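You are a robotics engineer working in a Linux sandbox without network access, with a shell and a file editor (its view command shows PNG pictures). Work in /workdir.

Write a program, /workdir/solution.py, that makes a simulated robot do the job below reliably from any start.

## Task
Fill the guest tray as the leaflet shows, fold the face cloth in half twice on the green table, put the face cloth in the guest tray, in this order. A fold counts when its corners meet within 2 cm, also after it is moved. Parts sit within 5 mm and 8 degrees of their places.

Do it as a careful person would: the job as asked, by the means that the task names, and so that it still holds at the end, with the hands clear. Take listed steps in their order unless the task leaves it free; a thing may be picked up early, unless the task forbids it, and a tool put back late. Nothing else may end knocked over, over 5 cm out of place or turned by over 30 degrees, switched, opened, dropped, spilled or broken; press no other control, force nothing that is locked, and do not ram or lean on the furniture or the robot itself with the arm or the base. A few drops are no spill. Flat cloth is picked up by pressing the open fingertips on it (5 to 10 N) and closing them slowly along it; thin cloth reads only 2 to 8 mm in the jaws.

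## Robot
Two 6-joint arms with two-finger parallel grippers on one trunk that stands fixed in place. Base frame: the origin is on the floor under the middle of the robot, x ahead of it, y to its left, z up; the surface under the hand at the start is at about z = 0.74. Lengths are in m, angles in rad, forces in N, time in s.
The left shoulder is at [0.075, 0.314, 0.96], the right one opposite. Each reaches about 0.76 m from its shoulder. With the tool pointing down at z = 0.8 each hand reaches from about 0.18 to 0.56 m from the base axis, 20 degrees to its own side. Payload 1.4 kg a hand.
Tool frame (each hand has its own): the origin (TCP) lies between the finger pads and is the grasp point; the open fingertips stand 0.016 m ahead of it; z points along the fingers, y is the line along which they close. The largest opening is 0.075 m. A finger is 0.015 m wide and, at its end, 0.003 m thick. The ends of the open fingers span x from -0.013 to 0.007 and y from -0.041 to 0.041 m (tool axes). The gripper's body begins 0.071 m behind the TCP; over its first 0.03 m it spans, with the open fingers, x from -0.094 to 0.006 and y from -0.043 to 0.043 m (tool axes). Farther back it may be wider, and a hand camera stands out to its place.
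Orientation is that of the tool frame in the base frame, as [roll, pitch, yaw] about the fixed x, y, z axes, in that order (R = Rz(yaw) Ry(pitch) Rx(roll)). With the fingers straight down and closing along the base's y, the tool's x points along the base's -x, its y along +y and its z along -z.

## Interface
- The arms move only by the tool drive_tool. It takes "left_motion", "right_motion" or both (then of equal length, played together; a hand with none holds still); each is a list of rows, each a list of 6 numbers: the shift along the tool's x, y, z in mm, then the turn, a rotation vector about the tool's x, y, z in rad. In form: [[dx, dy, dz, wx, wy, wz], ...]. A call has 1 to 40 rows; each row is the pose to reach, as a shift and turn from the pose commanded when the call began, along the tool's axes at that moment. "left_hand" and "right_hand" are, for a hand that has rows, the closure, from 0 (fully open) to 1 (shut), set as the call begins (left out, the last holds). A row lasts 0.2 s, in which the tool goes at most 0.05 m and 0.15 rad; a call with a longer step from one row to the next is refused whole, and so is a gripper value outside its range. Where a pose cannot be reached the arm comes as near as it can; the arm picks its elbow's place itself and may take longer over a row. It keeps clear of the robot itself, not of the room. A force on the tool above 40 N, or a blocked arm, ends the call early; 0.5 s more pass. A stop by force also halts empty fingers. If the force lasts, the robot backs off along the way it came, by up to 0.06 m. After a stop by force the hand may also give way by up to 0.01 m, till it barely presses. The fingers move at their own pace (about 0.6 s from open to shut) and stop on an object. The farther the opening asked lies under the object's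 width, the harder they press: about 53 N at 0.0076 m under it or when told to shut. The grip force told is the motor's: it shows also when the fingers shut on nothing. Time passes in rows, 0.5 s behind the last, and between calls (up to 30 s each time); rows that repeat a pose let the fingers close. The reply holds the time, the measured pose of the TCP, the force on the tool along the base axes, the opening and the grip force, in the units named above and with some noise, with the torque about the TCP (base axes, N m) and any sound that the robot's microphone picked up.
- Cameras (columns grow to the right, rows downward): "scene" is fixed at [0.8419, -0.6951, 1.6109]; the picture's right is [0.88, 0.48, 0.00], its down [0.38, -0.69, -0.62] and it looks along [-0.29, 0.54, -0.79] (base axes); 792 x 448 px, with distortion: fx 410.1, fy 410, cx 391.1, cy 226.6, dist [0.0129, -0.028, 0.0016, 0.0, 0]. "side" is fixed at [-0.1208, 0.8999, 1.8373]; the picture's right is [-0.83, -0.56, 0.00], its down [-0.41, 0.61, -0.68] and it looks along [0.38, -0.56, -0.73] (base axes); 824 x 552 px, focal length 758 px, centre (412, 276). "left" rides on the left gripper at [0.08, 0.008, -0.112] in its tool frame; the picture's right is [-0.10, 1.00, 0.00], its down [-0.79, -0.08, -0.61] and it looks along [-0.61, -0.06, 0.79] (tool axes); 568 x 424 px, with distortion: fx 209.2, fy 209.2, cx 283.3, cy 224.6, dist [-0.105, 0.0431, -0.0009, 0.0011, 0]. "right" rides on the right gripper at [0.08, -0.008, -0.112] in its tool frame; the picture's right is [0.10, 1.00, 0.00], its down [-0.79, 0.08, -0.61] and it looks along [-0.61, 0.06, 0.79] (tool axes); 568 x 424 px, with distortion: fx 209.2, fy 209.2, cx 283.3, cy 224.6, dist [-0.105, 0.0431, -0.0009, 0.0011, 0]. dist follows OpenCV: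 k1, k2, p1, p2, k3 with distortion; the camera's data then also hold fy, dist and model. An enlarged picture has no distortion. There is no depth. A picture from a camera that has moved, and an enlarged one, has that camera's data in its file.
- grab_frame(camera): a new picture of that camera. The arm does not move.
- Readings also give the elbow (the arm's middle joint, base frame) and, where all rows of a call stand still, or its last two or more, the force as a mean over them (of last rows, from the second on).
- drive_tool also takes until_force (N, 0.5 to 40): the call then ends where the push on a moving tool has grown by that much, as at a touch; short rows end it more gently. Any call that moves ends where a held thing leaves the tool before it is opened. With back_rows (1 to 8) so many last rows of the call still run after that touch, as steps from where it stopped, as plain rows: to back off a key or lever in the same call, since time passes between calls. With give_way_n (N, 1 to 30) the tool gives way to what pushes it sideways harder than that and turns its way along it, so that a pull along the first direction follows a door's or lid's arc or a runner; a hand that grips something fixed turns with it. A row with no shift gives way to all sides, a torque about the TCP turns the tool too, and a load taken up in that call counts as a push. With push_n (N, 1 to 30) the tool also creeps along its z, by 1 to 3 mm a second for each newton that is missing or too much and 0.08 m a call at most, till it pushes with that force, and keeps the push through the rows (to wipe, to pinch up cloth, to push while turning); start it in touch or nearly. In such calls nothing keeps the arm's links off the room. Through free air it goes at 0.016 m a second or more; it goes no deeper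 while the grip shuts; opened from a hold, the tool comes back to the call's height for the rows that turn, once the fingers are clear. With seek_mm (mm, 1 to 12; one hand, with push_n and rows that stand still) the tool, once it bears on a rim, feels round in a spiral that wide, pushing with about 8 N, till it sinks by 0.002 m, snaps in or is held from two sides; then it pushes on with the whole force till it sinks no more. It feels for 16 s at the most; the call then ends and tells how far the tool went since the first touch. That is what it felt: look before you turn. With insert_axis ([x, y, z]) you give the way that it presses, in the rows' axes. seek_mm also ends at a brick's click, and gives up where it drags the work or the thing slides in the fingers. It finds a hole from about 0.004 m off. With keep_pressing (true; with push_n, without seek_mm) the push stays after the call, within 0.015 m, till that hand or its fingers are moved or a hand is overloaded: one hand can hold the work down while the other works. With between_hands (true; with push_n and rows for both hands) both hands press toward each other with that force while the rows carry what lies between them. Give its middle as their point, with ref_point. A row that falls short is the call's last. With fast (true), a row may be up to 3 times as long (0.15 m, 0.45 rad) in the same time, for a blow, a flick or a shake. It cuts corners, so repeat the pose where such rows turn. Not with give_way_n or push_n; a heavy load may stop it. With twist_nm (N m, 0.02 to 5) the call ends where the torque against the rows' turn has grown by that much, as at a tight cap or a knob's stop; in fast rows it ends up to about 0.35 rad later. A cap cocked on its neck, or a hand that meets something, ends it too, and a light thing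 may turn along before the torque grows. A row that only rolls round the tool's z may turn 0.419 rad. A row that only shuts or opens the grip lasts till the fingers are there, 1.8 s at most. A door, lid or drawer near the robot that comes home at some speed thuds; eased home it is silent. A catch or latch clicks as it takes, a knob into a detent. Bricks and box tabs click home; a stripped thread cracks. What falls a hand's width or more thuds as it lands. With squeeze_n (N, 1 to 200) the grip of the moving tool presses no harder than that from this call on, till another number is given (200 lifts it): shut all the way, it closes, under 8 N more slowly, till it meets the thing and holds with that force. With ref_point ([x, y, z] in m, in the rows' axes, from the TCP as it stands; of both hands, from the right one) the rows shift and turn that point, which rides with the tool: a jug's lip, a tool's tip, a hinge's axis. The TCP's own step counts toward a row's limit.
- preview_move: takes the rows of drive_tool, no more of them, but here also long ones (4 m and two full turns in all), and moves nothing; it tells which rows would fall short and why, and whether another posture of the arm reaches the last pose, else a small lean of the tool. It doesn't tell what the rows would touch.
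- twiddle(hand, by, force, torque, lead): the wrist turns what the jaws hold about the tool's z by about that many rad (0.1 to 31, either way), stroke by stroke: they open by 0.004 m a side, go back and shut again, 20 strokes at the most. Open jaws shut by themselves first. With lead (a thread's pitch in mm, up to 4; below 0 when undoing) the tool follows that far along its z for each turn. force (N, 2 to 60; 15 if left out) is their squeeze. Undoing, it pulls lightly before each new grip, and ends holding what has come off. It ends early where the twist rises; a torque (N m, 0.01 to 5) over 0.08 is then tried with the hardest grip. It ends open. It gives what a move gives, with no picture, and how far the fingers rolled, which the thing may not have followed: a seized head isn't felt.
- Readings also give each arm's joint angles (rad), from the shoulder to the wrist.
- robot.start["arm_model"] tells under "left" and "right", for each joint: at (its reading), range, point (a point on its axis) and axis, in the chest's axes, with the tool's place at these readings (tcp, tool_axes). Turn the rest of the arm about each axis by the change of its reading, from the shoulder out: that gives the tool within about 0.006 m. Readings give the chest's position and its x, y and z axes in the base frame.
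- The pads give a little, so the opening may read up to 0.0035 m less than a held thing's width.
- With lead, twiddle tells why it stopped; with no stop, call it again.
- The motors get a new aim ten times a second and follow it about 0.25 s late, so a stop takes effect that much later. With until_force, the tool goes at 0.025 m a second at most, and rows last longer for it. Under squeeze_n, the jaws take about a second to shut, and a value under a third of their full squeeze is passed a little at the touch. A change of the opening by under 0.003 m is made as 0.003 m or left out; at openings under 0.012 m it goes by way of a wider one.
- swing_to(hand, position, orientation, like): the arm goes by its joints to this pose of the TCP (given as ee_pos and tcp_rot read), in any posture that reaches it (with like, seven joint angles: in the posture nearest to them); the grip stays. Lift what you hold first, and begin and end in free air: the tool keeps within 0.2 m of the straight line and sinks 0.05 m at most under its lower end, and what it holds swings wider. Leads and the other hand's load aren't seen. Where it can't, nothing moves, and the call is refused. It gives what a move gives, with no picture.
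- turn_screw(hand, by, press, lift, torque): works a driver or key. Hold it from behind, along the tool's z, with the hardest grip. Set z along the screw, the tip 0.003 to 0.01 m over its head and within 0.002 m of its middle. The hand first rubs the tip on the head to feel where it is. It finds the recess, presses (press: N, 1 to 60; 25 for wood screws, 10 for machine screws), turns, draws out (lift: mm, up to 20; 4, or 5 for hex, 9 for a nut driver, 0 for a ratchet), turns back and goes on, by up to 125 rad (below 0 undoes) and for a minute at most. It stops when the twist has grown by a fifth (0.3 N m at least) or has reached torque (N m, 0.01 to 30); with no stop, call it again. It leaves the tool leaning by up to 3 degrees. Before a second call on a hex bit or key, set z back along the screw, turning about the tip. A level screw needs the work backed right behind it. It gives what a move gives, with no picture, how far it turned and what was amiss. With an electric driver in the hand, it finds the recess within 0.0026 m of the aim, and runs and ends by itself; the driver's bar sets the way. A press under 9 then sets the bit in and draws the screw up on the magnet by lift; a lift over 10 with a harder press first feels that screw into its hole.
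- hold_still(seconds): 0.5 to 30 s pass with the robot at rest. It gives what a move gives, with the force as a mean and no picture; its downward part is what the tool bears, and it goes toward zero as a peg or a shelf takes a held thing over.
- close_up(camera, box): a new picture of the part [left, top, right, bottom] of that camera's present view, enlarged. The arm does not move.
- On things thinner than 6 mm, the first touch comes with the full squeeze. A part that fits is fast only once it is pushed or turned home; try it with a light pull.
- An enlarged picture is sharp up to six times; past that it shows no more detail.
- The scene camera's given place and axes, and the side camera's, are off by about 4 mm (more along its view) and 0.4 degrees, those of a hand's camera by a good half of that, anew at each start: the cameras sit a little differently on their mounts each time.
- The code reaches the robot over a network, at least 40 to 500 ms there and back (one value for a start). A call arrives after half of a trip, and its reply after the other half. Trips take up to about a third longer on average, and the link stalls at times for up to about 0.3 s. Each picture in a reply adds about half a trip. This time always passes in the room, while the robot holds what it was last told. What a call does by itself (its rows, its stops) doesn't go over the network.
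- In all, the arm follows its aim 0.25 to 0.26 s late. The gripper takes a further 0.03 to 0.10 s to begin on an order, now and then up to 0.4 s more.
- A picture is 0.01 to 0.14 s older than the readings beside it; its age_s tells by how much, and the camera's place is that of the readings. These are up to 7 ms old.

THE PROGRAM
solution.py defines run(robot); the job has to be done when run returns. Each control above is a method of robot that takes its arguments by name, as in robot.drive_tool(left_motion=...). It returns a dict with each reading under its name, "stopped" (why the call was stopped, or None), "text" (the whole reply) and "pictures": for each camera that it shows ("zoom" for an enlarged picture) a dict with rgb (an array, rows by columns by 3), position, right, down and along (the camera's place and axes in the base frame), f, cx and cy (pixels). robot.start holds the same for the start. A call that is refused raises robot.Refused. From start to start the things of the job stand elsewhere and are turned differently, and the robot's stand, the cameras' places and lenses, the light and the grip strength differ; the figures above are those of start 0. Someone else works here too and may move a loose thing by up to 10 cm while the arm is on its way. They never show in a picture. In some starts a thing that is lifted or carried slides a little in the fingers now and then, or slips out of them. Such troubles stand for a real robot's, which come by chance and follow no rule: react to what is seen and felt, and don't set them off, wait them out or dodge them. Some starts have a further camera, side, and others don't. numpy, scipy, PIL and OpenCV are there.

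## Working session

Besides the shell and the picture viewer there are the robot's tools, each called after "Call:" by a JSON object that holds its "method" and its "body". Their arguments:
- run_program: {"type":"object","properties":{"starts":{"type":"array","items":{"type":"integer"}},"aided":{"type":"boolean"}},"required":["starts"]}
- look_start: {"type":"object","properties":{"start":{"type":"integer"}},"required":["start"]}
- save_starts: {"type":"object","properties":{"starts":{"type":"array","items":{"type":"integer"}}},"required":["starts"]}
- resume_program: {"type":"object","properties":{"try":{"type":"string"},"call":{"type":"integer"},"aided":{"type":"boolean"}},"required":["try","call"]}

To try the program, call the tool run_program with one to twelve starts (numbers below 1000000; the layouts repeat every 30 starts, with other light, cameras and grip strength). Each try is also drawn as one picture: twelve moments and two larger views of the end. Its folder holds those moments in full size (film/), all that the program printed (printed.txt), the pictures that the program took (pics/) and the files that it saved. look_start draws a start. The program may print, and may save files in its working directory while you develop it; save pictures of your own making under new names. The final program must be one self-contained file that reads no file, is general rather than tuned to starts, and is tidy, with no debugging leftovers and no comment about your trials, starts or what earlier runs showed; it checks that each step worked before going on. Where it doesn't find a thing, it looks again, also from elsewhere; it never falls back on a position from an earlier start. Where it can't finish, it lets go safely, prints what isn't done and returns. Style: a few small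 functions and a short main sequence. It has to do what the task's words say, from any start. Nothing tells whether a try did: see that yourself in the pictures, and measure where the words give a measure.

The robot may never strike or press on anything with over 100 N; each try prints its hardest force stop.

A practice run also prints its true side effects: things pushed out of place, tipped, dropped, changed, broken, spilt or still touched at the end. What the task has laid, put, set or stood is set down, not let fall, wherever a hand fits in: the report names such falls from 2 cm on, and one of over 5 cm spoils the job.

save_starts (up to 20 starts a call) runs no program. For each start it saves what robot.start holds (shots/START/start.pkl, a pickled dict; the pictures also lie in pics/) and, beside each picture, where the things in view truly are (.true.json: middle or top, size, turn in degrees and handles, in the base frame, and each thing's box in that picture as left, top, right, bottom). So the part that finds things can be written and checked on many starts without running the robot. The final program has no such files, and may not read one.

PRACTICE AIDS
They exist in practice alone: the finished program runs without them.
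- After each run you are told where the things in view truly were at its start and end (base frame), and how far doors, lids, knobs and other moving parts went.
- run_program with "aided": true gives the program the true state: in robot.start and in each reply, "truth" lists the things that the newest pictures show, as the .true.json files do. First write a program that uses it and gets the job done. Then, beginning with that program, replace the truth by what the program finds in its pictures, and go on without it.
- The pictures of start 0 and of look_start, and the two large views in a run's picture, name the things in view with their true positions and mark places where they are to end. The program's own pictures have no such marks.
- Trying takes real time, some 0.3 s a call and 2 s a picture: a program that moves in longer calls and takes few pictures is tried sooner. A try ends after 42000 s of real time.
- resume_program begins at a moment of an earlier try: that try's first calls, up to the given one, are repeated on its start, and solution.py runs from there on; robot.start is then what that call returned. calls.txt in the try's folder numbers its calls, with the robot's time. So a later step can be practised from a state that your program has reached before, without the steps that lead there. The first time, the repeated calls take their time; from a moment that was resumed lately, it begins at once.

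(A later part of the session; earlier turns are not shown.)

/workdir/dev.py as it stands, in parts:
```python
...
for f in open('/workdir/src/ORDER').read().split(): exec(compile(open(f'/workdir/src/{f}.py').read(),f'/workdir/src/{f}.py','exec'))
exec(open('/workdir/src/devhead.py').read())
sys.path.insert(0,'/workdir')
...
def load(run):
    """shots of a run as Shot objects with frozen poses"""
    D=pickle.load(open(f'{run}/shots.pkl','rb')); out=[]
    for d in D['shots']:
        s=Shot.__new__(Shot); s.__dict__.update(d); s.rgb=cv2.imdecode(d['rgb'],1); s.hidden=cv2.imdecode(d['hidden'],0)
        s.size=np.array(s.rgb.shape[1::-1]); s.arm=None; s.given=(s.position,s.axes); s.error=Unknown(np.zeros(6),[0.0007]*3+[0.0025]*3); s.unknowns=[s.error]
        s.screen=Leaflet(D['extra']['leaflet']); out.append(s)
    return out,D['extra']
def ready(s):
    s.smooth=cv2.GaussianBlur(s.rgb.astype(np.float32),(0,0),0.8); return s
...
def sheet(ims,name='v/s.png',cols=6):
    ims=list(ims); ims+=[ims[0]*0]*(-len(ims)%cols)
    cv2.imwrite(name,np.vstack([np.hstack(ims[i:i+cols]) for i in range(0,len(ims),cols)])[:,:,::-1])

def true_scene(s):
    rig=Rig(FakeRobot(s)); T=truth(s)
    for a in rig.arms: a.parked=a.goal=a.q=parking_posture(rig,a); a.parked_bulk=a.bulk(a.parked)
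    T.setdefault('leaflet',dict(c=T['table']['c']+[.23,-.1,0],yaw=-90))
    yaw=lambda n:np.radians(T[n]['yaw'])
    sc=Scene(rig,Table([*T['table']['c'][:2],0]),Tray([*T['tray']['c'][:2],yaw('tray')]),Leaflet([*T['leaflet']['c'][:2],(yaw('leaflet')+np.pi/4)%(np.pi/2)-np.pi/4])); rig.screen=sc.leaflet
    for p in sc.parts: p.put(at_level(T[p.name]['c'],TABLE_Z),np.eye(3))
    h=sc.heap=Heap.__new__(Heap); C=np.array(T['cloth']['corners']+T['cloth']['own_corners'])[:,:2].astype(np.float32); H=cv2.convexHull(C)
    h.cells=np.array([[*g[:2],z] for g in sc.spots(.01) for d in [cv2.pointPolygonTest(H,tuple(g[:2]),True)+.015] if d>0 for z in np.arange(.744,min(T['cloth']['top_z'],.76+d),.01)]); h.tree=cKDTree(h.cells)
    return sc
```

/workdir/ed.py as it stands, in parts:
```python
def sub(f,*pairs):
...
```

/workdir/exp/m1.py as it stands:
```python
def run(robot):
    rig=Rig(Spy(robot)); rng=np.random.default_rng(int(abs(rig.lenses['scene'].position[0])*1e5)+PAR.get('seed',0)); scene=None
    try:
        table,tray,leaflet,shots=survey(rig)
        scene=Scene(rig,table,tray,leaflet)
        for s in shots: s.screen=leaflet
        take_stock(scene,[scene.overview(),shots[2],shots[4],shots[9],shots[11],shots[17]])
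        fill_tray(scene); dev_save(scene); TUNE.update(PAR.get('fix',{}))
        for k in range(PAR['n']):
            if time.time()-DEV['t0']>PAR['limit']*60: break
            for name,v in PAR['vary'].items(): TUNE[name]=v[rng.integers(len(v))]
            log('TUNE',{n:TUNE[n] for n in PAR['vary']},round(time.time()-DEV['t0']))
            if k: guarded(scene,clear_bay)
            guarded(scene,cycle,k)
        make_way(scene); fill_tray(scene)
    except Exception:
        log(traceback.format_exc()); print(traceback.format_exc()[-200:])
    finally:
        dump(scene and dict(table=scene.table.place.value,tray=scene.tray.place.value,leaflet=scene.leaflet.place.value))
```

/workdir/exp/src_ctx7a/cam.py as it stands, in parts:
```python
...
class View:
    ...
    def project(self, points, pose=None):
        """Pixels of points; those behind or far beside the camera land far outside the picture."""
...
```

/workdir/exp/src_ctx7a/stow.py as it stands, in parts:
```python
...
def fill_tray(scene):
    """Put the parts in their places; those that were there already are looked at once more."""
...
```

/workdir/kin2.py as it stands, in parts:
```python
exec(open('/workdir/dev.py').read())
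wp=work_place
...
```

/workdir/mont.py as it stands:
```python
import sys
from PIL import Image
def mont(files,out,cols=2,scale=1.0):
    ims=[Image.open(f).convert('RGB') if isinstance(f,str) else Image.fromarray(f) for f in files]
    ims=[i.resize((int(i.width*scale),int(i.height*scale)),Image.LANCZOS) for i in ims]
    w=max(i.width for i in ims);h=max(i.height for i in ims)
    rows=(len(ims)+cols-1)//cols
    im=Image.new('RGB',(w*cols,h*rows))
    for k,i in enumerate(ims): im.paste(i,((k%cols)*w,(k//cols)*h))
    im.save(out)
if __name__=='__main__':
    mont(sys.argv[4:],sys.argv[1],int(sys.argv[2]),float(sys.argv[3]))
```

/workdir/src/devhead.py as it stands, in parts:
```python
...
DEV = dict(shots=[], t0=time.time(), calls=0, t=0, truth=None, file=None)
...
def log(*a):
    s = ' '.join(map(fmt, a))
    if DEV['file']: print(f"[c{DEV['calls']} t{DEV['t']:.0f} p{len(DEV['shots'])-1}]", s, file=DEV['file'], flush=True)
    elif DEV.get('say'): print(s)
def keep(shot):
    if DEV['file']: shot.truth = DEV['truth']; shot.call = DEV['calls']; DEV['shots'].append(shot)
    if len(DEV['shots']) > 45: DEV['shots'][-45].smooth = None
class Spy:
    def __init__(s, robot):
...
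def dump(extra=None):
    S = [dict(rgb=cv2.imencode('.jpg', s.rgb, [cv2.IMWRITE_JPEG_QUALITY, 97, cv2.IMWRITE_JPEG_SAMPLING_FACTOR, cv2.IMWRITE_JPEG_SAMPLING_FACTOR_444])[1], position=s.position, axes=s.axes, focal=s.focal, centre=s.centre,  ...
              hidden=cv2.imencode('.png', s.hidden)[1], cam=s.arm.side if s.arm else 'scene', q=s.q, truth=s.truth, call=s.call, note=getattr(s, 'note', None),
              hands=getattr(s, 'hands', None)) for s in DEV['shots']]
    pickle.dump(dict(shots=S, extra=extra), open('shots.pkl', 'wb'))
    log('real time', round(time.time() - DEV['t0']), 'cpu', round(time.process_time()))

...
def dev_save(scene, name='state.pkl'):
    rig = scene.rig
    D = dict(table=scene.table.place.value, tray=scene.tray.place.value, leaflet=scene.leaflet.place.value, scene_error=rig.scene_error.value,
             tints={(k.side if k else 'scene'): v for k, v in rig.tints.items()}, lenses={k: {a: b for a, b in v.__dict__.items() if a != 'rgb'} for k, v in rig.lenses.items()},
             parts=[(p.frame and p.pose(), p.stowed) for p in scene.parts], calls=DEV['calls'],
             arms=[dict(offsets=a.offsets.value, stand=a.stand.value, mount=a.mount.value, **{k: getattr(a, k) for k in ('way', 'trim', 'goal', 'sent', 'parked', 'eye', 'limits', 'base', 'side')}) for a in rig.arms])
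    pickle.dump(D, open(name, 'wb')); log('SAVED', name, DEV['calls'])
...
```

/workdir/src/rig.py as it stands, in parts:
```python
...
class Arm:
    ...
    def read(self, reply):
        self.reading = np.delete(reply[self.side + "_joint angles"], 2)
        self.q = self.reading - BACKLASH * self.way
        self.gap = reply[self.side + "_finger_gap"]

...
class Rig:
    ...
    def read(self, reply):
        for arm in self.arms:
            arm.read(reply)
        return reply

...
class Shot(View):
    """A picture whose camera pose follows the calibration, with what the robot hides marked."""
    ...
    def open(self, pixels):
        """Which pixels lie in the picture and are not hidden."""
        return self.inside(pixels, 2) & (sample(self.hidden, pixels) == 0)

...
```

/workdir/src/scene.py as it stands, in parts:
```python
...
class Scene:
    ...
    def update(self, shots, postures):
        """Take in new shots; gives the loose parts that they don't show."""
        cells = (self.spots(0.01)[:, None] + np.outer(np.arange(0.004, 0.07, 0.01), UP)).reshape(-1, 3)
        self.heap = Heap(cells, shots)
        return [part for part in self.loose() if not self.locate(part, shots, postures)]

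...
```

```bash
cd /workdir && python3 - <<'E'
from ed import sub
sub('src/devhead.py',"    if len(DEV['shots']) > 45: DEV['shots'][-45].smooth = None\n","""    if len(DEV['shots']) > 30: DEV['shots'][-31] = packed(DEV['shots'][-31])
def packed(s):
    return s if isinstance(s, dict) else dict(rgb=cv2.imencode('.jpg', s.rgb, [cv2.IMWRITE_JPEG_QUALITY, 97, cv2.IMWRITE_JPEG_SAMPLING_FACTOR, cv2.IMWRITE_JPEG_SAMPLING_FACTOR_444])[1] if str(getattr(s, 'note', ''))[:1] != 'C' else cv2.imencode('.png', s.rgb)[1], position=s.position, axes=s.axes, focal=s.focal, centre=s.centre, dist=s.dist, tint=s.tint,
              hidden=cv2.imencode('.png', s.hidden)[1], cam=s.arm.side if s.arm else 'scene', q=s.q, truth=s.truth, call=s.call, note=getattr(s, 'note', None),
              hands=getattr(s, 'hands', None))
def dev_mem():
    import resource
    return resource.getrusage(resource.RUSAGE_SELF).ru_maxrss // 1024
""",("    S = [dict(rgb=","for s in DEV['shots']]\n"),"    S = [packed(s) for s in DEV['shots']]\n",
"'cpu', round(time.process_time()))","'cpu', round(time.process_time()), 'MB', dev_mem())")
sub('exp/m1.py',"        fill_tray(scene); dev_save(scene);","        log('MB',dev_mem()); fill_tray(scene); dev_save(scene);")
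E
grep -n "S = " -A2 src/devhead.py | cut -c1-150; cat ed.py
cat > lg.sh <<'E'
#!/bin/bash
# lg.sh run from to [width]
awk -v a=$2 -v b=$3 '{c=substr($1,3)+0} /^\[c/{on=(c>=a&&c<=b)} on' /workdir/runs/$1/log.txt | grep -vE "\] (miss|nudge|peer|tray|SAVED) " | cut -c1-${4:-200}
E
chmod +x lg.sh; ./lg.sh 059_start14 548 562 260; echo; ./lg.sh 059_start19 280 291 260; echo; ./lg.sh 059_start3 402 414 260
```

```text
40:    S = [packed(s) for s in DEV['shots']]
41-for s in DEV['shots']]
42-    pickle.dump(dict(shots=S, extra=extra), open('shots.pkl', 'wb'))
def sub(f,*pairs):
    s=open(f).read()
    for a,b in zip(pairs[::2],pairs[1::2]):
        if isinstance(a,tuple):
            i=s.index(a[0]); j=s.index(a[1],i) if a[1] else len(s); s=s[:i]+b+s[j:]
        else:
            assert s.count(a)==1,(f,a,s.count(a)); s=s.replace(a,b)
    open(f,'w').write(s)
[c549 t1456 p137] seen [[[422, -31, 29], [343, 203, 2], [456, 183, 15], [396, 10, 3]], 0.39]
[c549 t1456 p137] open 0.3299 [0.1309, 0.3171, 0.128, 0.2287] [0.0028, 0.0015, 0.0444, 0.0111]
[c549 t1456 p137] edges [[0.6525, [[0.3278, 0.2514], [0.3141, 0.0213]]]]
[c549 t1456 p137] laying [[0.3278, 0.2514], [0.3141, 0.0213]] [0.36, 0.33] span 0.1852 0.4 [[left, 0.2545, [0.0112, -0.0126]], [right, 0.0902, [0.0126, 0.0112]]]
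[c554 t1476 p137] pressed [[[335.1143, 243.1362, 4.8664], [-2.6085, -0.6779, 1.2264], [1.1, 1.4, 11.5]], [[322.3302, 28.5723, 3.2655], [-2.3767, -1.8211, 0.3764], [-0.2, 0.0, 7.8]]]
[c555 t1478 p137] shut [[4.0, [-3.4527, 3.7245, 0.1255]], [4.8, [-1.1832, -2.6629, 1.0123]]]
[c560 t1495 p137] TROUBLE there is no free way
[c562 t1503 p137] TUNE {'skew': 0.007, 'w2': 0.4, 'grab': 0.06, 'short': 0.04} 3008
[c562 t1503 p137] TROUBLE there is no free way

[c280 t780 p66] corner [0.2854, 0.2737] [0.2855, 0.2757] 0.9676 [[[280, -24, 3], [292, 274, 3], [581, 260, 3], [571, -22, 6]], 0.99]
[c281 t780 p67] corner [0.2752, -0.0241] [0.2752, -0.0241] 0.9947 [[[280, -24, 3], [292, 274, 3], [581, 260, 3], [571, -22, 6]], 0.99]
[c285 t787 p67] pressed [[[292.968, 267.0859, 0.6938], [-4.3255, 0.1675, 1.6137], [-0.7, 1.0, 11.1]], [[283.2255, -16.6282, 1.2427], [-2.1638, -3.2162, 0.9552], [0.3, -0.2, 8.7]]]
[c286 t790 p67] shut [[2.3, [-4.7198, 1.6189, 2.0227]], [2.3, [-2.6624, -1.0687, 1.8446]]]
[c288 t799 p67]   >> stopped in row 34 (right hand): the held thing left the tool; the commanded pose is now the measured one
[c288 t799 p67] STOPPED stopped in row 34 (right hand): the held thing left the tool; the commanded pose is now the measured one []
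[c290 t802 p67] TROUBLE the load has slipped

[c403 t1057 p103] grab -1 0.05
[c408 t1070 p104] pressed [[[380.7692, -33.3303, 7.0574], [-1.7574, -1.0538, 0.6552], [-0.2, 1.1, 9.3]]]
[c409 t1071 p104] scoop 59.4 [-2.0252, -8.4746, -0.0748]
[c410 t1072 p104] scoop 41.0 [-1.4466, -12.3811, 0.0684]
[c411 t1074 p104] scoop 26.9 [-0.2696, -15.8501, 0.1021]
[c412 t1076 p104]   >> stops so far: 1, the hardest at 40 N
[c412 t1076 p104]   >> stopped in row 3 (right hand): the force on the tool passed its limit at 40 N (the readings are from after the stop); the commanded pose is now the measured one
[c412 t1076 p104] STOPPED stopped in row 3 (right hand): the force on the tool passed its limit at 40 N (the readings are from after the stop); the commanded pose is now the measured one []
[c413 t1077 p104]   >> stops so far: 1, the hardest at 40 N
[c413 t1077 p104] TROUBLE the move was cut short
[c414 t1078 p104]   >> stops so far: 1, the hardest at 40 N
```

```bash
cd /workdir && sed -i "41d" src/devhead.py && sed -n 409,413p runs/059_start3/calls.txt | cut -c1-200; python3 - <<'E'
import re,glob
for d in sorted(glob.glob('runs/059_*')+glob.glob('runs/058*')):
    L=open(d+'/log.txt').read().split('\n'); out=[]; flat=False
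    for l in L:
        if '] FLAT' in l: flat=True
        if '] shut' in l:
            g=re.findall(r'\[([\d.]+), \[',l); out.append(('F' if flat else '')+'/'.join(g)); flat=False
        if '] STOPPED' in l or 'not in the fingers' in l:
            m=re.search(r'row (\d+) \((\w)',l); out.append('<'+(m.group(1)+m.group(2) if m else 'none')+'>')
    if out: print(d[9:],' '.join(out))
E
```

```text
409 1071.1 s drive_tool
410 1072.5 s drive_tool
411 1074.2 s drive_tool
412 1075.8 s drive_tool
413 1077.0 s swing_to
start7 17.7 11.9 11.3 9.6 4.9 5.2 11.0 4.6/11.0 F9.3/9.3 <4r>
start1 10.6 5.9/6.3 13.9 3.6 4.6/10.9 4.0/4.6 3.0/3.6 F2.3/2.6 16.2 11.6 4.3 3.3/4.0 5.6/7.3 F4.3/4.3 25.1 3.6 5.3/9.6 4.6 5.6/4.3 3.6/4.6 F2.6/2.3 <4r>
start14 4.6 4.3/6.9 4.6 8.2 4.5/7.0 3.7/4.2 F2.7/2.2 <3l> 22.1 3.0 3.8/4.3 <3r> 3.5/4.0 F2.2/3.4 6.6 4.0/4.8
start19 6.5 7.2 3.4/6.1 4.2/2.7 F2.3/2.3 <34r> 6.1 5.3/2.7 9.1/10.3 F2.3/2.3 <19r> 9.9 6.8/0.0 <none> 5.3 2.7/2.3 5.7/4.9 F4.6/4.2 <3l> <3r> <3r> 17.1 4.2 9.5 5.7/6.1 5.7/6.8 F2.7/2.3 <3l> <4r> 16.3 5.7 9.9/9.9 8.4 3.8/3.0 1.9/2.7 F4.2/4.9
start21 4.6 6.2 5.1/4.4 5.3/3.3 F5.1/2.9 18.0 8.4 7.0 6.2/5.1 F2.6/2.2 <3l> 22.0 11.7 2.6/3.7 F2.6/2.2 17.4 <3r> 5.7 8.8 2.4/3.1 F2.2/2.4
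start3 11.1 4.2 2.9/4.1 F2.4/2.4 <23l> 9.2 10.4 2.2/3.5 F2.8/3.6 <3r> 6.6 0.0/2.2 <none> 9.2 12.6 9.2 3.6/2.7 F4.9/3.4 22.8 3.6 10.6 2.7/8.7 11.1/10.6 3.8/5.0 F10.2/9.9 18.6 2.9 10.2/9.4 2.4 4.1/6.6 3.6/4.3 F4.5/8.7
start5 2.4 4.1 3.7 3.7/2.4 F2.4/3.4 8.2 6.5/3.7 5.1/4.1 F2.7/2.7 18.4 3.1 3.7/4.4 F2.7/2.7 <3l> 16.3 0.7 6.5 8.8 6.5 4.1/4.8 3.1 5.8/4.4 3.4/4.1 F2.4/2.0 <17l>
```

```bash
cd /workdir && sed -n '/^class Arm/,/^class Rig/p' src/rig.py; cat dry.py | head -40
```

```text
class Arm:
    """An arm's readings, its command, and the calibration that gives its true pose."""

    def __init__(self, side, start):
        self.side = side
        self.base = np.array([BASE_X, SIDES[side] * BASE_Y, SHOULDER_Z])
        self.limits = np.delete(start["arm_model"][side]["range"], 2, 0) + [0.03, -0.03]
        self.limits[2, 0] = FOREARM_BEND + 0.12
        self.offsets = Unknown([0, 0.012, 0, 0, 0, 0], [0.015, 0.015, 0.015, 0.07, 0.03, 0.05])
        self.stand = Unknown([0, 0, 0, 0, -0.015], [0.015, 0.005, 0.005, 0.01, 0.01])
        self.mount = Unknown(np.zeros(6), [0.003] * 3 + [0.004] * 3)
        self.way, self.trim = np.ones(6), np.zeros(6)
        self.read(start)
        self.goal = self.q.copy()
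        self.sent = self.parked = self.parked_bulk = self.load = self.hold = None

    def read(self, reply):
        self.reading = np.delete(reply[self.side + "_joint angles"], 2)
        self.q = self.reading - BACKLASH * self.way
        self.gap = reply[self.side + "_finger_gap"]

    def bend(self, q):
        """How far the joints truly are from their readings."""
        pitch = q[1] + q[2] + q[3]
        return self.offsets.value + [0, 0, 0, 0.012 * np.sin(pitch), 0.0075 * (q[4] - np.pi / 2) * np.cos(pitch), 0]

    def pose(self, q=None):
        """True TCP position and tool axes."""
        q = self.q if q is None else q
        position, axes = forward(self.side, q + self.bend(q))
        tilt = spin([*self.stand.value[3:], 0])
        return tilt @ (position - self.base) + self.base + self.stand.value[:3], tilt @ axes

    def aim(self):
        return self.pose(self.goal)

    def solve(self, position, axes, margin=0.0):
        """Joint readings that put the tool truly at the pose, or None."""
        tilt = spin([*self.stand.value[3:], 0])
        q = inverse(self.side, (position - self.base - self.stand.value[:3]) @ tilt + self.base, tilt.T @ axes)
        if q is not None:
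            q = q - self.bend(q - self.bend(q))
            if np.all(q > self.limits[:, 0] + margin) and np.all(q < self.limits[:, 1] - margin):
                return q
        return None

    def bearing(self, point):
        return np.arctan2(point[1] - self.base[1], point[0] - self.base[0])

    def distance(self, point):
        return np.hypot(point[1] - self.base[1], point[0] - self.base[0])

    def solids(self, q=None, gap=None):
        """The links and the hand as convex clouds of points."""
        q = self.q if q is None else q
        out = turn(2, -SIDES[self.side] * q[0])[:, 0]
        pitches = np.cumsum(q[1:4]) - [0, FOREARM_BEND, 0]
        links = np.outer(np.sin(pitches), out) + np.outer(np.cos(pitches), UP)
        shoulder = self.base + SHOULDER_OUT * out
        elbow, wrist, knuckle = shoulder + np.cumsum(links * [[UPPER_ARM], [FOREARM], [WRIST]], 0)
        over, ahead = (np.sin(a) * UP - np.cos(a) * out for a in pitches[1:])
        return [rod(shoulder - 0.05 * links[0], elbow + 0.05 * links[0], 0.05),
                rod(elbow + 0.03 * over - 0.04 * links[1], wrist + 0.035 * links[1], 0.055),
                rod(knuckle - 0.04 * ahead, knuckle + 0.1 * ahead, 0.043),
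                *hand_solids(*self.pose(q), self.gap if gap is None else gap)]

    def leeway(self, q):
        """How much nearer to its trunk the robot would let the hand come."""
        position, axes = forward(self.side, q)
        return box_distance(HULL @ axes.T + position, *TRUNK[0][[0, -1]]).min() - 0.036

    def bulk(self, q):
        return cKDTree(np.concatenate(self.solids(q)))

    def lead(self):
        """What the command must be ahead of the goal for the joints to overcome their friction."""
        reach = self.distance(forward(self.side, self.goal)[0])
        up = np.array([5.5, 7 + 32 * reach, 15, 14.5, 13.5, 13]) / 1000
        down = np.array([5.5, max(75 * reach - 4.5, 12), 21, 15.5, 14, 13]) / 1000
        return np.where(self.way > 0, up, -down) + self.way * BACKLASH + self.trim

    def command(self, goal):
        """Take the next goal; the joint command that brings the arm there."""
        step = goal - self.goal
        back = step * self.way < -0.0005
        self.way[back] *= -1
        self.trim[back] = 0
        self.goal = goal.copy()
        return goal + self.lead()

    def nudge(self, step):
        """Aim the resting joints a small step on, with the lead that they were found to need."""
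        back, on = step * self.way < 0, step * self.way > 0
        self.trim += self.goal - self.q
        self.trim[on] = (np.maximum(self.trim * self.way, -0.003) * self.way)[on]
        self.way[back] *= -1
        self.trim[back] = -0.002 * self.way[back]
        self.goal = self.q + step


class Rig:
"""dry.py RUN SHOT: run a resume build of solution.py with a purely kinematic robot that always shows one picture"""
import sys,os,pickle,base64
D=pickle.load(open(f'/workdir/runs/{sys.argv[1]}/shots.pkl','rb'))['shots'][int(sys.argv[2])]
exec(compile(open('/workdir/solution.py').read(),'/workdir/solution.py','exec'))
os.makedirs('/tmp/dry',exist_ok=True); os.chdir('/tmp/dry')
S=pickle.loads(base64.b64decode(STATES[0]))
class Dry:
    class Refused(Exception): pass
    def __init__(s):
        s.p={d['side']:d['sent'] for d in S['arms']}; s.g={k:.04 for k in s.p}; s.t=0; s.start=s.rep()
    def rep(s):
        pic=dict(rgb=cv2.imdecode(D['rgb'],1),position=D['position'],right=D['axes'][:,0],down=D['axes'][:,1],along=D['axes'][:,2],f=D['focal'][0],cx=D['centre'][0]+.5,cy=D['centre'][1]+.5)
        o=dict(t=s.t,text='t:',stopped=None,truth=D['truth'],pictures={k:pic for k in ('zoom','left','right')})
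        for k,p in s.p.items(): o.update({k+'_joint angles':np.insert(inverse(k,*p),2,0),k+'_finger_gap':max(s.g[k],.004),k+'_wrist_force':[0,0,0],k+'_torque':[0,0,0]})
        return o
    def drive_tool(s,**k):
        for a in s.p:
            if a+'_motion' in k:
                r=np.array(k[a+'_motion'][-1]); p,R=s.p[a]; s.p[a]=(p+R@r[:3]/1000,R@spin(r[3:])); n=len(k[a+'_motion'])
            if a+'_hand' in k: s.g[a]=.075*(1-k[a+'_hand'])
        s.t+=.2*n+.5; return s.rep()
    def grab_frame(s,camera,box=None):
        import copy
        o=s.rep(); src=View(o['pictures']['zoom']); rig=DEV['scene'].rig; v=copy.copy(rig.lenses[camera]); given=v.position,v.axes
        v.position,v.axes=eye_pose(getattr(rig,camera),getattr(rig,camera).q) if camera!='scene' else nudged(*given,rig.scene_error.value)
        if box: k=v.size[0]/(box[2]-box[0]); v.focal=v.focal*k; v.centre=(v.centre-box[:2])*k; v.dist=v.dist*0
        U=np.stack(np.meshgrid(*map(np.arange,v.size)),-1); P=src.project(v.on_level(U,.744)); rgb=sample(src.rgb,P)
        o['pictures'][camera]=o['pictures']['zoom']=dict(rgb=rgb,position=given[0],right=given[1][:,0],down=given[1][:,1],along=given[1][:,2],f=v.focal[0],fy=v.focal[1],cx=v.centre[0]+.5,cy=v.centre[1]+.5,dist=v.dist); return o
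    close_up=grab_frame
    def __getattr__(s,n): return lambda **k:s.rep()
run(Dry()); print(''.join(l[:200] for l in open('log.txt').readlines()[-int(sys.argv[3]) if len(sys.argv)>3 else -2:]))
```

```bash
cd /workdir && cat > att.py <<'E'
import sys,re,glob,numpy as np
np.set_printoptions(precision=1,suppress=True,linewidth=200)
def cl(line): return np.array(eval(re.search(r'\[\[\[.*?\]\]',line).group(0)[1:]),float)
def unit(v): return v/np.linalg.norm(v)
def attempts(*pats):
  A=[]
  for d in sorted(sum([glob.glob(f'/workdir/runs/{a}') for a in pats],[])):
    try: L=open(d+'/log.txt').read().split('\n')
    except FileNotFoundError: continue
    a={}; tune={}
    for l in L:
        m=re.match(r'\[c(\d+) t(\d+) p(-?\d+)\] (\S+)(.*)',l)
        if not m: continue
        c,t,p,tag,rest=m.groups()
        if tag=='TUNE': tune=eval(rest[:rest.index('}')+1])
        elif tag=='FLAT': a=dict(run=d.split('/')[-1],c=int(c),Q=[],scoop=[],**tune); A.append(a)
        elif tag=='shut' and a and 'nip' not in a: a['nip']=[float(x) for x in re.findall(r'\[([\d.]+), \[',l)]
        elif tag=='FOLD1':
            C=cl(l); o=np.argsort(C[:,1]); r,lf=o[:2],o[2:]
            best=min([(C[i,2]+C[j,2],i,j) for i in r for j in lf if (i-j)%2==1] or [(0,r[0],lf[0])]); L1,L4=best[1:]; L2=r.sum()-L1; L3=lf.sum()-L4
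            a['order']=[L1,L2,L3,L4]; a['F1']=C[a['order']]
        elif tag in('FOLD2','LAID') and 'order' in a: a[{'FOLD2':'F2','LAID':'LD'}[tag]]=cl(l)[a['order']]
        elif tag=='folded' and a: a['Q'].append(np.array(eval(re.search(r'\[\[.*?\]\]',rest).group(0)))*1000)
        elif tag=='scoop' and a: a['scoop'].append(float(rest.split()[0]))
        elif tag=='grab' and a: a['how']=rest
        elif tag=='bay' and a: a['along']=np.array(eval(re.search(r'\[.*?\]',rest).group(0)))
  return A
def frame(along): return np.array([[along[1],-along[0]],along]).T
def span(C): return np.linalg.norm(C[:,None,:2]-C[:,:2],axis=2).max()
E
python3 - <<'E'
exec(open('/workdir/att.py').read())
A=attempts('059_*'); S=[]
for a in A:
    if 'LD' in a:
        Q=a['Q'][1]; P=a['F2'][:,:2]@frame(unit(Q[2:].mean(0)-Q[:2].mean(0))); B=a['LD'][:,:2]@frame(a['along']); d=B-P; d-=np.median(d,0); S.append(d)
        print(a['run'][9:],a['c'],a['w2'],a['grab'],a['scoop'][-1],a['how'],round(np.degrees(np.arctan2(*a['along'][::-1]))),d.round().astype(int).tolist(),a['LD'][:,2])
print(np.median(S,0).tolist())
print('flip: L4-L1 in strip frame, minus short')
for a in A:
    if 'F2' in a:
        Q=a['Q'][0]; F=frame(unit(Q[2:].mean(0)-Q[:2].mean(0))); P=(a['F2'][:,:2]-Q[0])@F; S=(a['F1'][:,:2]-Q[[0,0,3,3]])@F
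        print(a['run'][9:],a['c'],a['short'],a['nip'],a['scoop'][2],'F1',S.round().astype(int).tolist(),'F2',P.round().astype(int).tolist(), np.linalg.norm(Q[0]-Q[3]).round(),np.linalg.norm(Q[1]-Q[2]).round())
E
```

```text
1 386 0.4 0.05 14.2  -1 0.05 100 [[-4, -3], [4, -2], [-1, 2], [1, 6]] [ 9. 13. 18. 30.]
1 598 0.4 0.05 9.9  -1 0.05 100 [[1, -7], [-2, 5], [-1, 6], [3, -5]] [ 9. 15. 13. 30.]
1 822 0.4 0.05 15.2  -1 0.05 100 [[-2, -10], [4, -2], [1, 2], [-1, 5]] [11. 15. 26. 28.]
14 296 0.5 0.06 13.4  -1 0.05 166 [[23, -24], [3, 0], [-3, 0], [-6, 2]] [ 9. 14.  9. 20.]
19 526 0.4 0.06 14.8  -1 0.05 96 [[-4, -4], [-1, 1], [1, 3], [4, -1]] [ 9. 13.  9. 18.]
19 736 0.4 0.05 12.9  -1 0.05 95 [[11, -9], [-2, -1], [-3, 4], [2, 1]] [ 9. 12. 13. 35.]
19 965 0.4 0.06 13.3  -1 0.05 96 [[-2, -12], [0, -1], [0, 2], [6, 1]] [ 9. 14.  9. 29.]
21 271 0.5 0.06 14.1  -1 0.05 110 [[8, -11], [2, 4], [-2, 4], [-4, -4]] [ 9. 13. 14. 35.]
21 474 0.4 0.05 14.3  -1 0.05 110 [[-19, 42], [15, -18], [1, 0], [-1, 0]] [16. 16. 31. 29.]
21 663 0.4 0.05 12.3  -1 0.05 110 [[0, 1], [5, -4], [-1, -1], [0, 4]] [10. 11. 10. 29.]
21 864 0.4 0.06 16.5  -1 0.05 110 [[-4, 8], [-1, -4], [1, 2], [1, -2]] [ 9.  9. 14. 37.]
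3 544 0.4 0.05 9.9  -1 0.05 86 [[-17, 18], [-4, 6], [6, -8], [4, -6]] [13. 16. 10. 16.]
3 790 0.4 0.06 15.3  -1 0.05 86 [[0, -2], [3, -4], [0, 2], [0, 4]] [ 9. 13. 11. 29.]
5 379 0.4 0.05 14.6  -1 0.05 26 [[1, -5], [4, -13], [-2, 5], [-1, 7]] [ 9. 15. 20. 29.]
5 561 0.5 0.05 16.7  -1 0.05 26 [[1, -5], [3, -6], [-4, 6], [-1, 5]] [ 9. 17. 24. 27.]
[[-0.3596738506077486, -4.71444208506955], [2.8378481985950543, -2.195600000000013], [-0.9887625100334532, 2.232275035130101], [0.3098282792264655, 1.0330962643080852]]
flip: L4-L1 in strip frame, minus short
1 386 0.048 [2.3, 2.6] 7.6 F1 [[-2, 11], [-1, 6], [0, -13], [23, 1]] F2 [[-3, 19], [-3, 13], [-2, 3], [9, 11]] 303.0 297.0
1 598 0.04 [4.3, 4.3] 11.2 F1 [[-3, 6], [6, 4], [-5, -10], [5, 0]] F2 [[-3, 10], [3, 7], [-4, -6], [-4, 5]] 291.0 297.0
1 822 0.048 [2.6, 2.3] 7.6 F1 [[0, 6], [3, 5], [0, -10], [10, 1]] F2 [[-3, 14], [-1, 8], [-1, 0], [6, 10]] 293.0 296.0
14 296 0.04 [2.7, 2.2] 7.8 F1 [[-4, 2], [8, 2], [-8, -10], [14, 0]] F2 [[-10, 14], [1, 9], [-5, -15], [7, -10]] 294.0 295.0
19 526 0.04 [4.6, 4.2] 10.6 F1 [[3, 8], [11, 1], [0, -14], [14, -1]] F2 [[0, 16], [8, 9], [0, -7], [3, -3]] 297.0 298.0
19 736 0.04 [2.7, 2.3] 6.5 F1 [[1, 9], [8, 3], [3, -17], [25, -1]] F2 [[-2, 15], [4, 7], [3, -7], [20, -4]] 297.0 298.0
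19 965 0.048 [4.2, 4.9] 11.0 F1 [[3, 6], [5, 4], [-1, -9], [25, 1]] F2 [[-3, 21], [-3, 15], [-7, -5], [10, -2]] 298.0 293.0
21 271 0.04 [5.1, 2.9] 7.0 F1 [[-5, 11], [0, 7], [0, -14], [21, 1]] F2 [[-5, 20], [-5, 13], [24, 3], [5, -4]] 307.0 299.0
21 474 0.04 [2.6, 2.2] 7.5 F1 [[-2, 5], [1, 3], [-6, -9], [4, 0]] F2 [[-4, 12], [-1, 8], [1, -14], [1, -4]] 292.0 298.0
21 663 0.04 [2.6, 2.2] 7.7 F1 [[-7, 5], [9, 1], [-7, -12], [16, 2]] F2 [[-11, 21], [2, 14], [-6, 0], [9, 2]] 299.0 294.0
21 864 0.048 [2.2, 2.4] 6.6 F1 [[-1, 1], [7, 3], [-5, -10], [2, 0]] F2 [[-5, 11], [4, 11], [-4, 5], [-4, 18]] 292.0 300.0
3 332 0.048 [2.8, 3.6] 10.8 F1 [[2, 1], [-1, -1], [2, -12], [19, -2]] F2 [[-1, 8], [-3, 3], [-5, -1], [5, 12]] 293.0 297.0
3 544 0.048 [4.9, 3.4] 9.2 F1 [[10, 0], [0, -4], [6, -17], [34, -3]] F2 [[7, 13], [-7, 9], [-25, -5], [5, -6]] 296.0 294.0
3 790 0.048 [10.2, 9.9] 12.5 F1 [[3, 4], [-2, 0], [4, -11], [32, -2]] F2 [[3, 11], [-4, 6], [-15, 2], [7, 12]] 298.0 298.0
5 379 0.048 [2.7, 2.7] 7.5 F1 [[0, 2], [0, 2], [0, -10], [11, -3]] F2 [[-3, 7], [-4, 6], [0, -2], [6, 10]] 295.0 298.0
5 561 0.048 [2.7, 2.7] 10.5 F1 [[1, -2], [3, -1], [3, -4], [25, -1]] F2 [[-1, 4], [-2, 5], [-2, -4], [9, 12]] 290.0 293.0
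```

```bash
cd /workdir
cat > cs.py <<'E'
exec(open('/workdir/dev.py').read())
def corner_sets(*pats):
    out=[]
    for d in sorted(sum([glob.glob(f'/workdir/runs/{a}/shots.pkl') for a in pats],[])):
        d=d[:-10]; f=d+'/csets.pkl'
        if not os.path.exists(f):
            D=pickle.load(open(d+'/shots.pkl','rb')); sets={}
            for s in D['shots']:
                if str(s['note'])[0]=='C': sets.setdefault((s['note'],tuple(s['hands'][0])),[]).append(s)
            pickle.dump(list(sets.values()),open(f,'wb'))
        for S in pickle.load(open(f,'rb')):
            corner,inward=S[0]['hands'][:2]; T=[t for s in S for t in s['truth'] or [] if 'cloth' in t['name']]
            if not T: continue
            C=np.array(T[0]['own_corners']); n=2 if S[0]['note'] in('C0','C1') else 4
            C=C[np.argsort(np.linalg.norm(C[:,:2]-corner,axis=1))[:n]]; C=C[np.argsort(C[:,2])]
            out.append(dict(name=f"{d.split('/')[-1].replace('start','')} c{S[0]['call']} {S[0]['note']}",note=S[0]['note'],raw=S,corner=corner,inward=inward,true=C,span=np.linalg.norm(C[:,None,:2]-C[:,:2],axis=2).max()*1000))
    return out
def shots_of(c):
    out=[]
    for d in c['raw']:
        s=Shot.__new__(Shot); s.__dict__.update(d); s.rgb=cv2.imdecode(d['rgb'],1); s.hidden=cv2.imdecode(d['hidden'],0)
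        s.size=np.array(s.rgb.shape[1::-1]); s.arm=None; out.append(ready(s))
    return out
def pic(s,marks=(),W=300,text='',img=None):
    im=(255*(s.rgb/255)**.55).astype(np.uint8) if img is None else img
    k=W/s.size[0]; im=cv2.resize(im,None,fx=k,fy=k,interpolation=cv2.INTER_AREA)
    for P,col,r in marks:
        for u in s.project(np.reshape(P,(-1,3)))*k: cv2.circle(im,tuple(u.round().astype(int)),r,col,1,cv2.LINE_AA)
    im=im[::-1,::-1].copy(); cv2.putText(im,text,(3,12),0,.42,(255,255,255)); return im
E
python3 - <<'E'
exec(open('/workdir/cs.py').read())
X=[c for c in corner_sets('059_*') if c['note']=='C3']
print([(i,c['name'],round(c['span']),len(c['raw'])) for i,c in enumerate(X)])
ims=[]
for i in (0,1,3,7,10):
    c=X[i]; S=shots_of(c); row=[pic(s,[(c['true'],(255,255,0),3)],text=c['name']+f" {c['span']:.0f}") for s in S]; ims+=row+[row[0]*0]*(5-len(row))
sheet(ims,cols=5)
E
```

```text
[(0, '059_1 c486 C3', 18, 5), (1, '059_1 c693 C3', 14, 5), (2, '059_14 c397 C3', 26, 2), (3, '059_19 c625 C3', 19, 5), (4, '059_19 c836 C3', 22, 5), (5, '059_19 c1077 C3', 25, 5), (6, '059_21 c385 C3', 26, 4), (7, '059_21 c587 C3', 74, 4), (8, '059_21 c772 C3', 27, 4), (9, '059_21 c969 C3', 16, 4), (10, '059_3 c896 C3', 26, 5), (11, '059_5 c485 C3', 25, 5), (12, '059_5 c667 C3', 19, 5)]
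```

View /workdir/v/s.png

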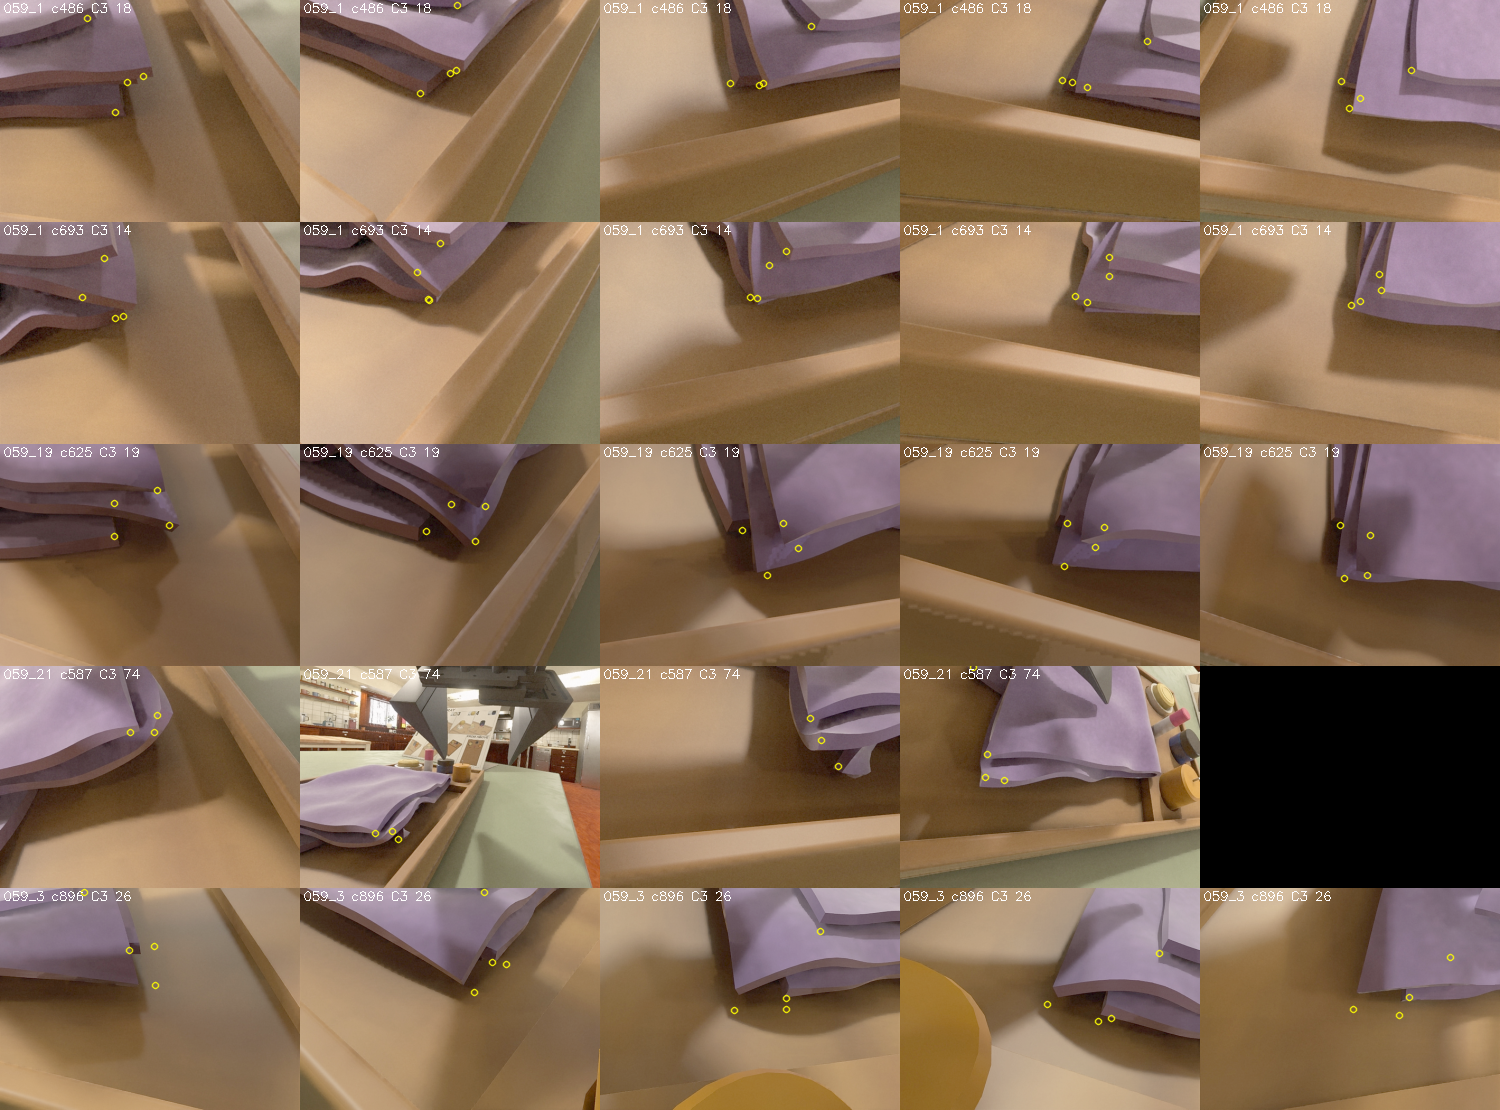

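```bash
cd /workdir && python3 - <<'E'
from ed import sub
sub('att.py',"        elif tag=='grab'","        elif tag in('held','carried') and 'how' in a and 'LD' not in a: a.setdefault('mid',[]).append((tag,cl(l)[a['order']],int(p)))\n        elif tag=='grab'")
exec(open('/workdir/att.py').read())
for a in attempts('059_*'):
    if 'LD' in a:
        Q=a['Q'][1]; F=frame(unit(Q[2:].mean(0)-Q[:2].mean(0))); G=frame(a['along']); m=a['mid']
        def rel(C,F): return np.r_[(C[0,:2]-C[2,:2])@F,C[0,2]].round().astype(int).tolist()
        print(a['run'][9:],a['c'],a['w2'],a['grab'],rel(a['F2'],F),rel(m[0][1],F),np.linalg.norm(m[1][1][0]-m[1][1][2]).round(),rel(m[-1][1],G),rel(a['LD'],G),[x[2] for x in m])
E
python3 - <<'E'
exec(open('/workdir/dev.py').read())
ims=[]
for run,cs in (('059_start21',(474,864)),('059_start3',(544,)),('059_start1',(822,))):
    S,X=load('runs/'+run)
    for c in cs:
        T=[s for s in S if s.call>c and s.note in('FOLD2','held','carried','LAID')][1:6]
        for s in T:
            h,w=s.rgb.shape[:2]; im=cv2.resize(s.rgb[:,w//2-h*6//10:w//2+h*6//10],(288,240),interpolation=cv2.INTER_AREA); cv2.putText(im,f'{run[9:]} {s.call} {s.note}',(4,14),0,.45,(255,255,255)); ims.append(im)
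sheet(ims,cols=5)
E
```

```text
1 386 0.4 0.05 [-1, 16, 3] [-5, 11, 3] 19.0 [2, 3, 11] [-3, 11, 9] [110, 111, 114]
1 598 0.4 0.05 [1, 16, 3] [-5, 14, 6] 18.0 [6, 1, 30] [4, 3, 9] [169, 170, 173]
1 822 0.4 0.05 [-2, 13, 4] [4, 3, 6] 45.0 [19, -17, 20] [-5, 1, 11] [231, 232, 235]
14 296 0.5 0.06 [-6, 29, 7] [-13, 21, 6] 24.0 [-1, 5, 21] [19, 5, 9] [91, 92, 95]
19 526 0.4 0.06 [-2, 23, 3] [-11, 17, 3] 18.0 [-7, 12, 40] [-7, 16, 9] [139, 140, 143]
19 736 0.4 0.05 [-6, 22, 8] [-5, 9, 3] 8.0 [7, 1, 17] [8, 9, 9] [198, 199, 202]
19 965 0.4 0.06 [3, 26, 3] [-6, 14, 4] 19.0 [-10, 19, 35] [1, 12, 9] [266, 267, 270]
21 271 0.5 0.06 [-28, 18, 3] [-30, 9, 3] 43.0 [-18, -6, 9] [-18, 2, 9] [95, 96, 99]
21 474 0.4 0.05 [-7, 26, 5] [-12, 20, 6] 211.0 [-44, 56, 16] [-27, 68, 16] [157, 158, 161]
21 663 0.4 0.05 [-8, 20, 4] [-12, 14, 6] 20.0 [-9, 7, 32] [-7, 22, 10] [213, 214, 217]
21 864 0.4 0.06 [-1, 6, 3] [2, 3, 3] 30.0 [0, -1, 30] [-6, 12, 9] [273, 274, 277]
3 544 0.4 0.05 [31, 21, 3] [6, 22, 4] 231.0 [-36, 43, 14] [7, 47, 13] [159, 160, 163]
3 790 0.4 0.06 [18, 9, 3] [14, 19, 3] 25.0 [18, 13, 31] [18, 5, 9] [217, 218, 221]
5 379 0.4 0.05 [-3, 9, 3] [-1, 13, 3] 27.0 [15, 3, 26] [0, -1, 9] [125, 126, 129]
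5 561 0.5 0.05 [1, 8, 3] [3, 5, 3] 31.0 [14, -11, 32] [6, -3, 9] [182, 183, 186]
```

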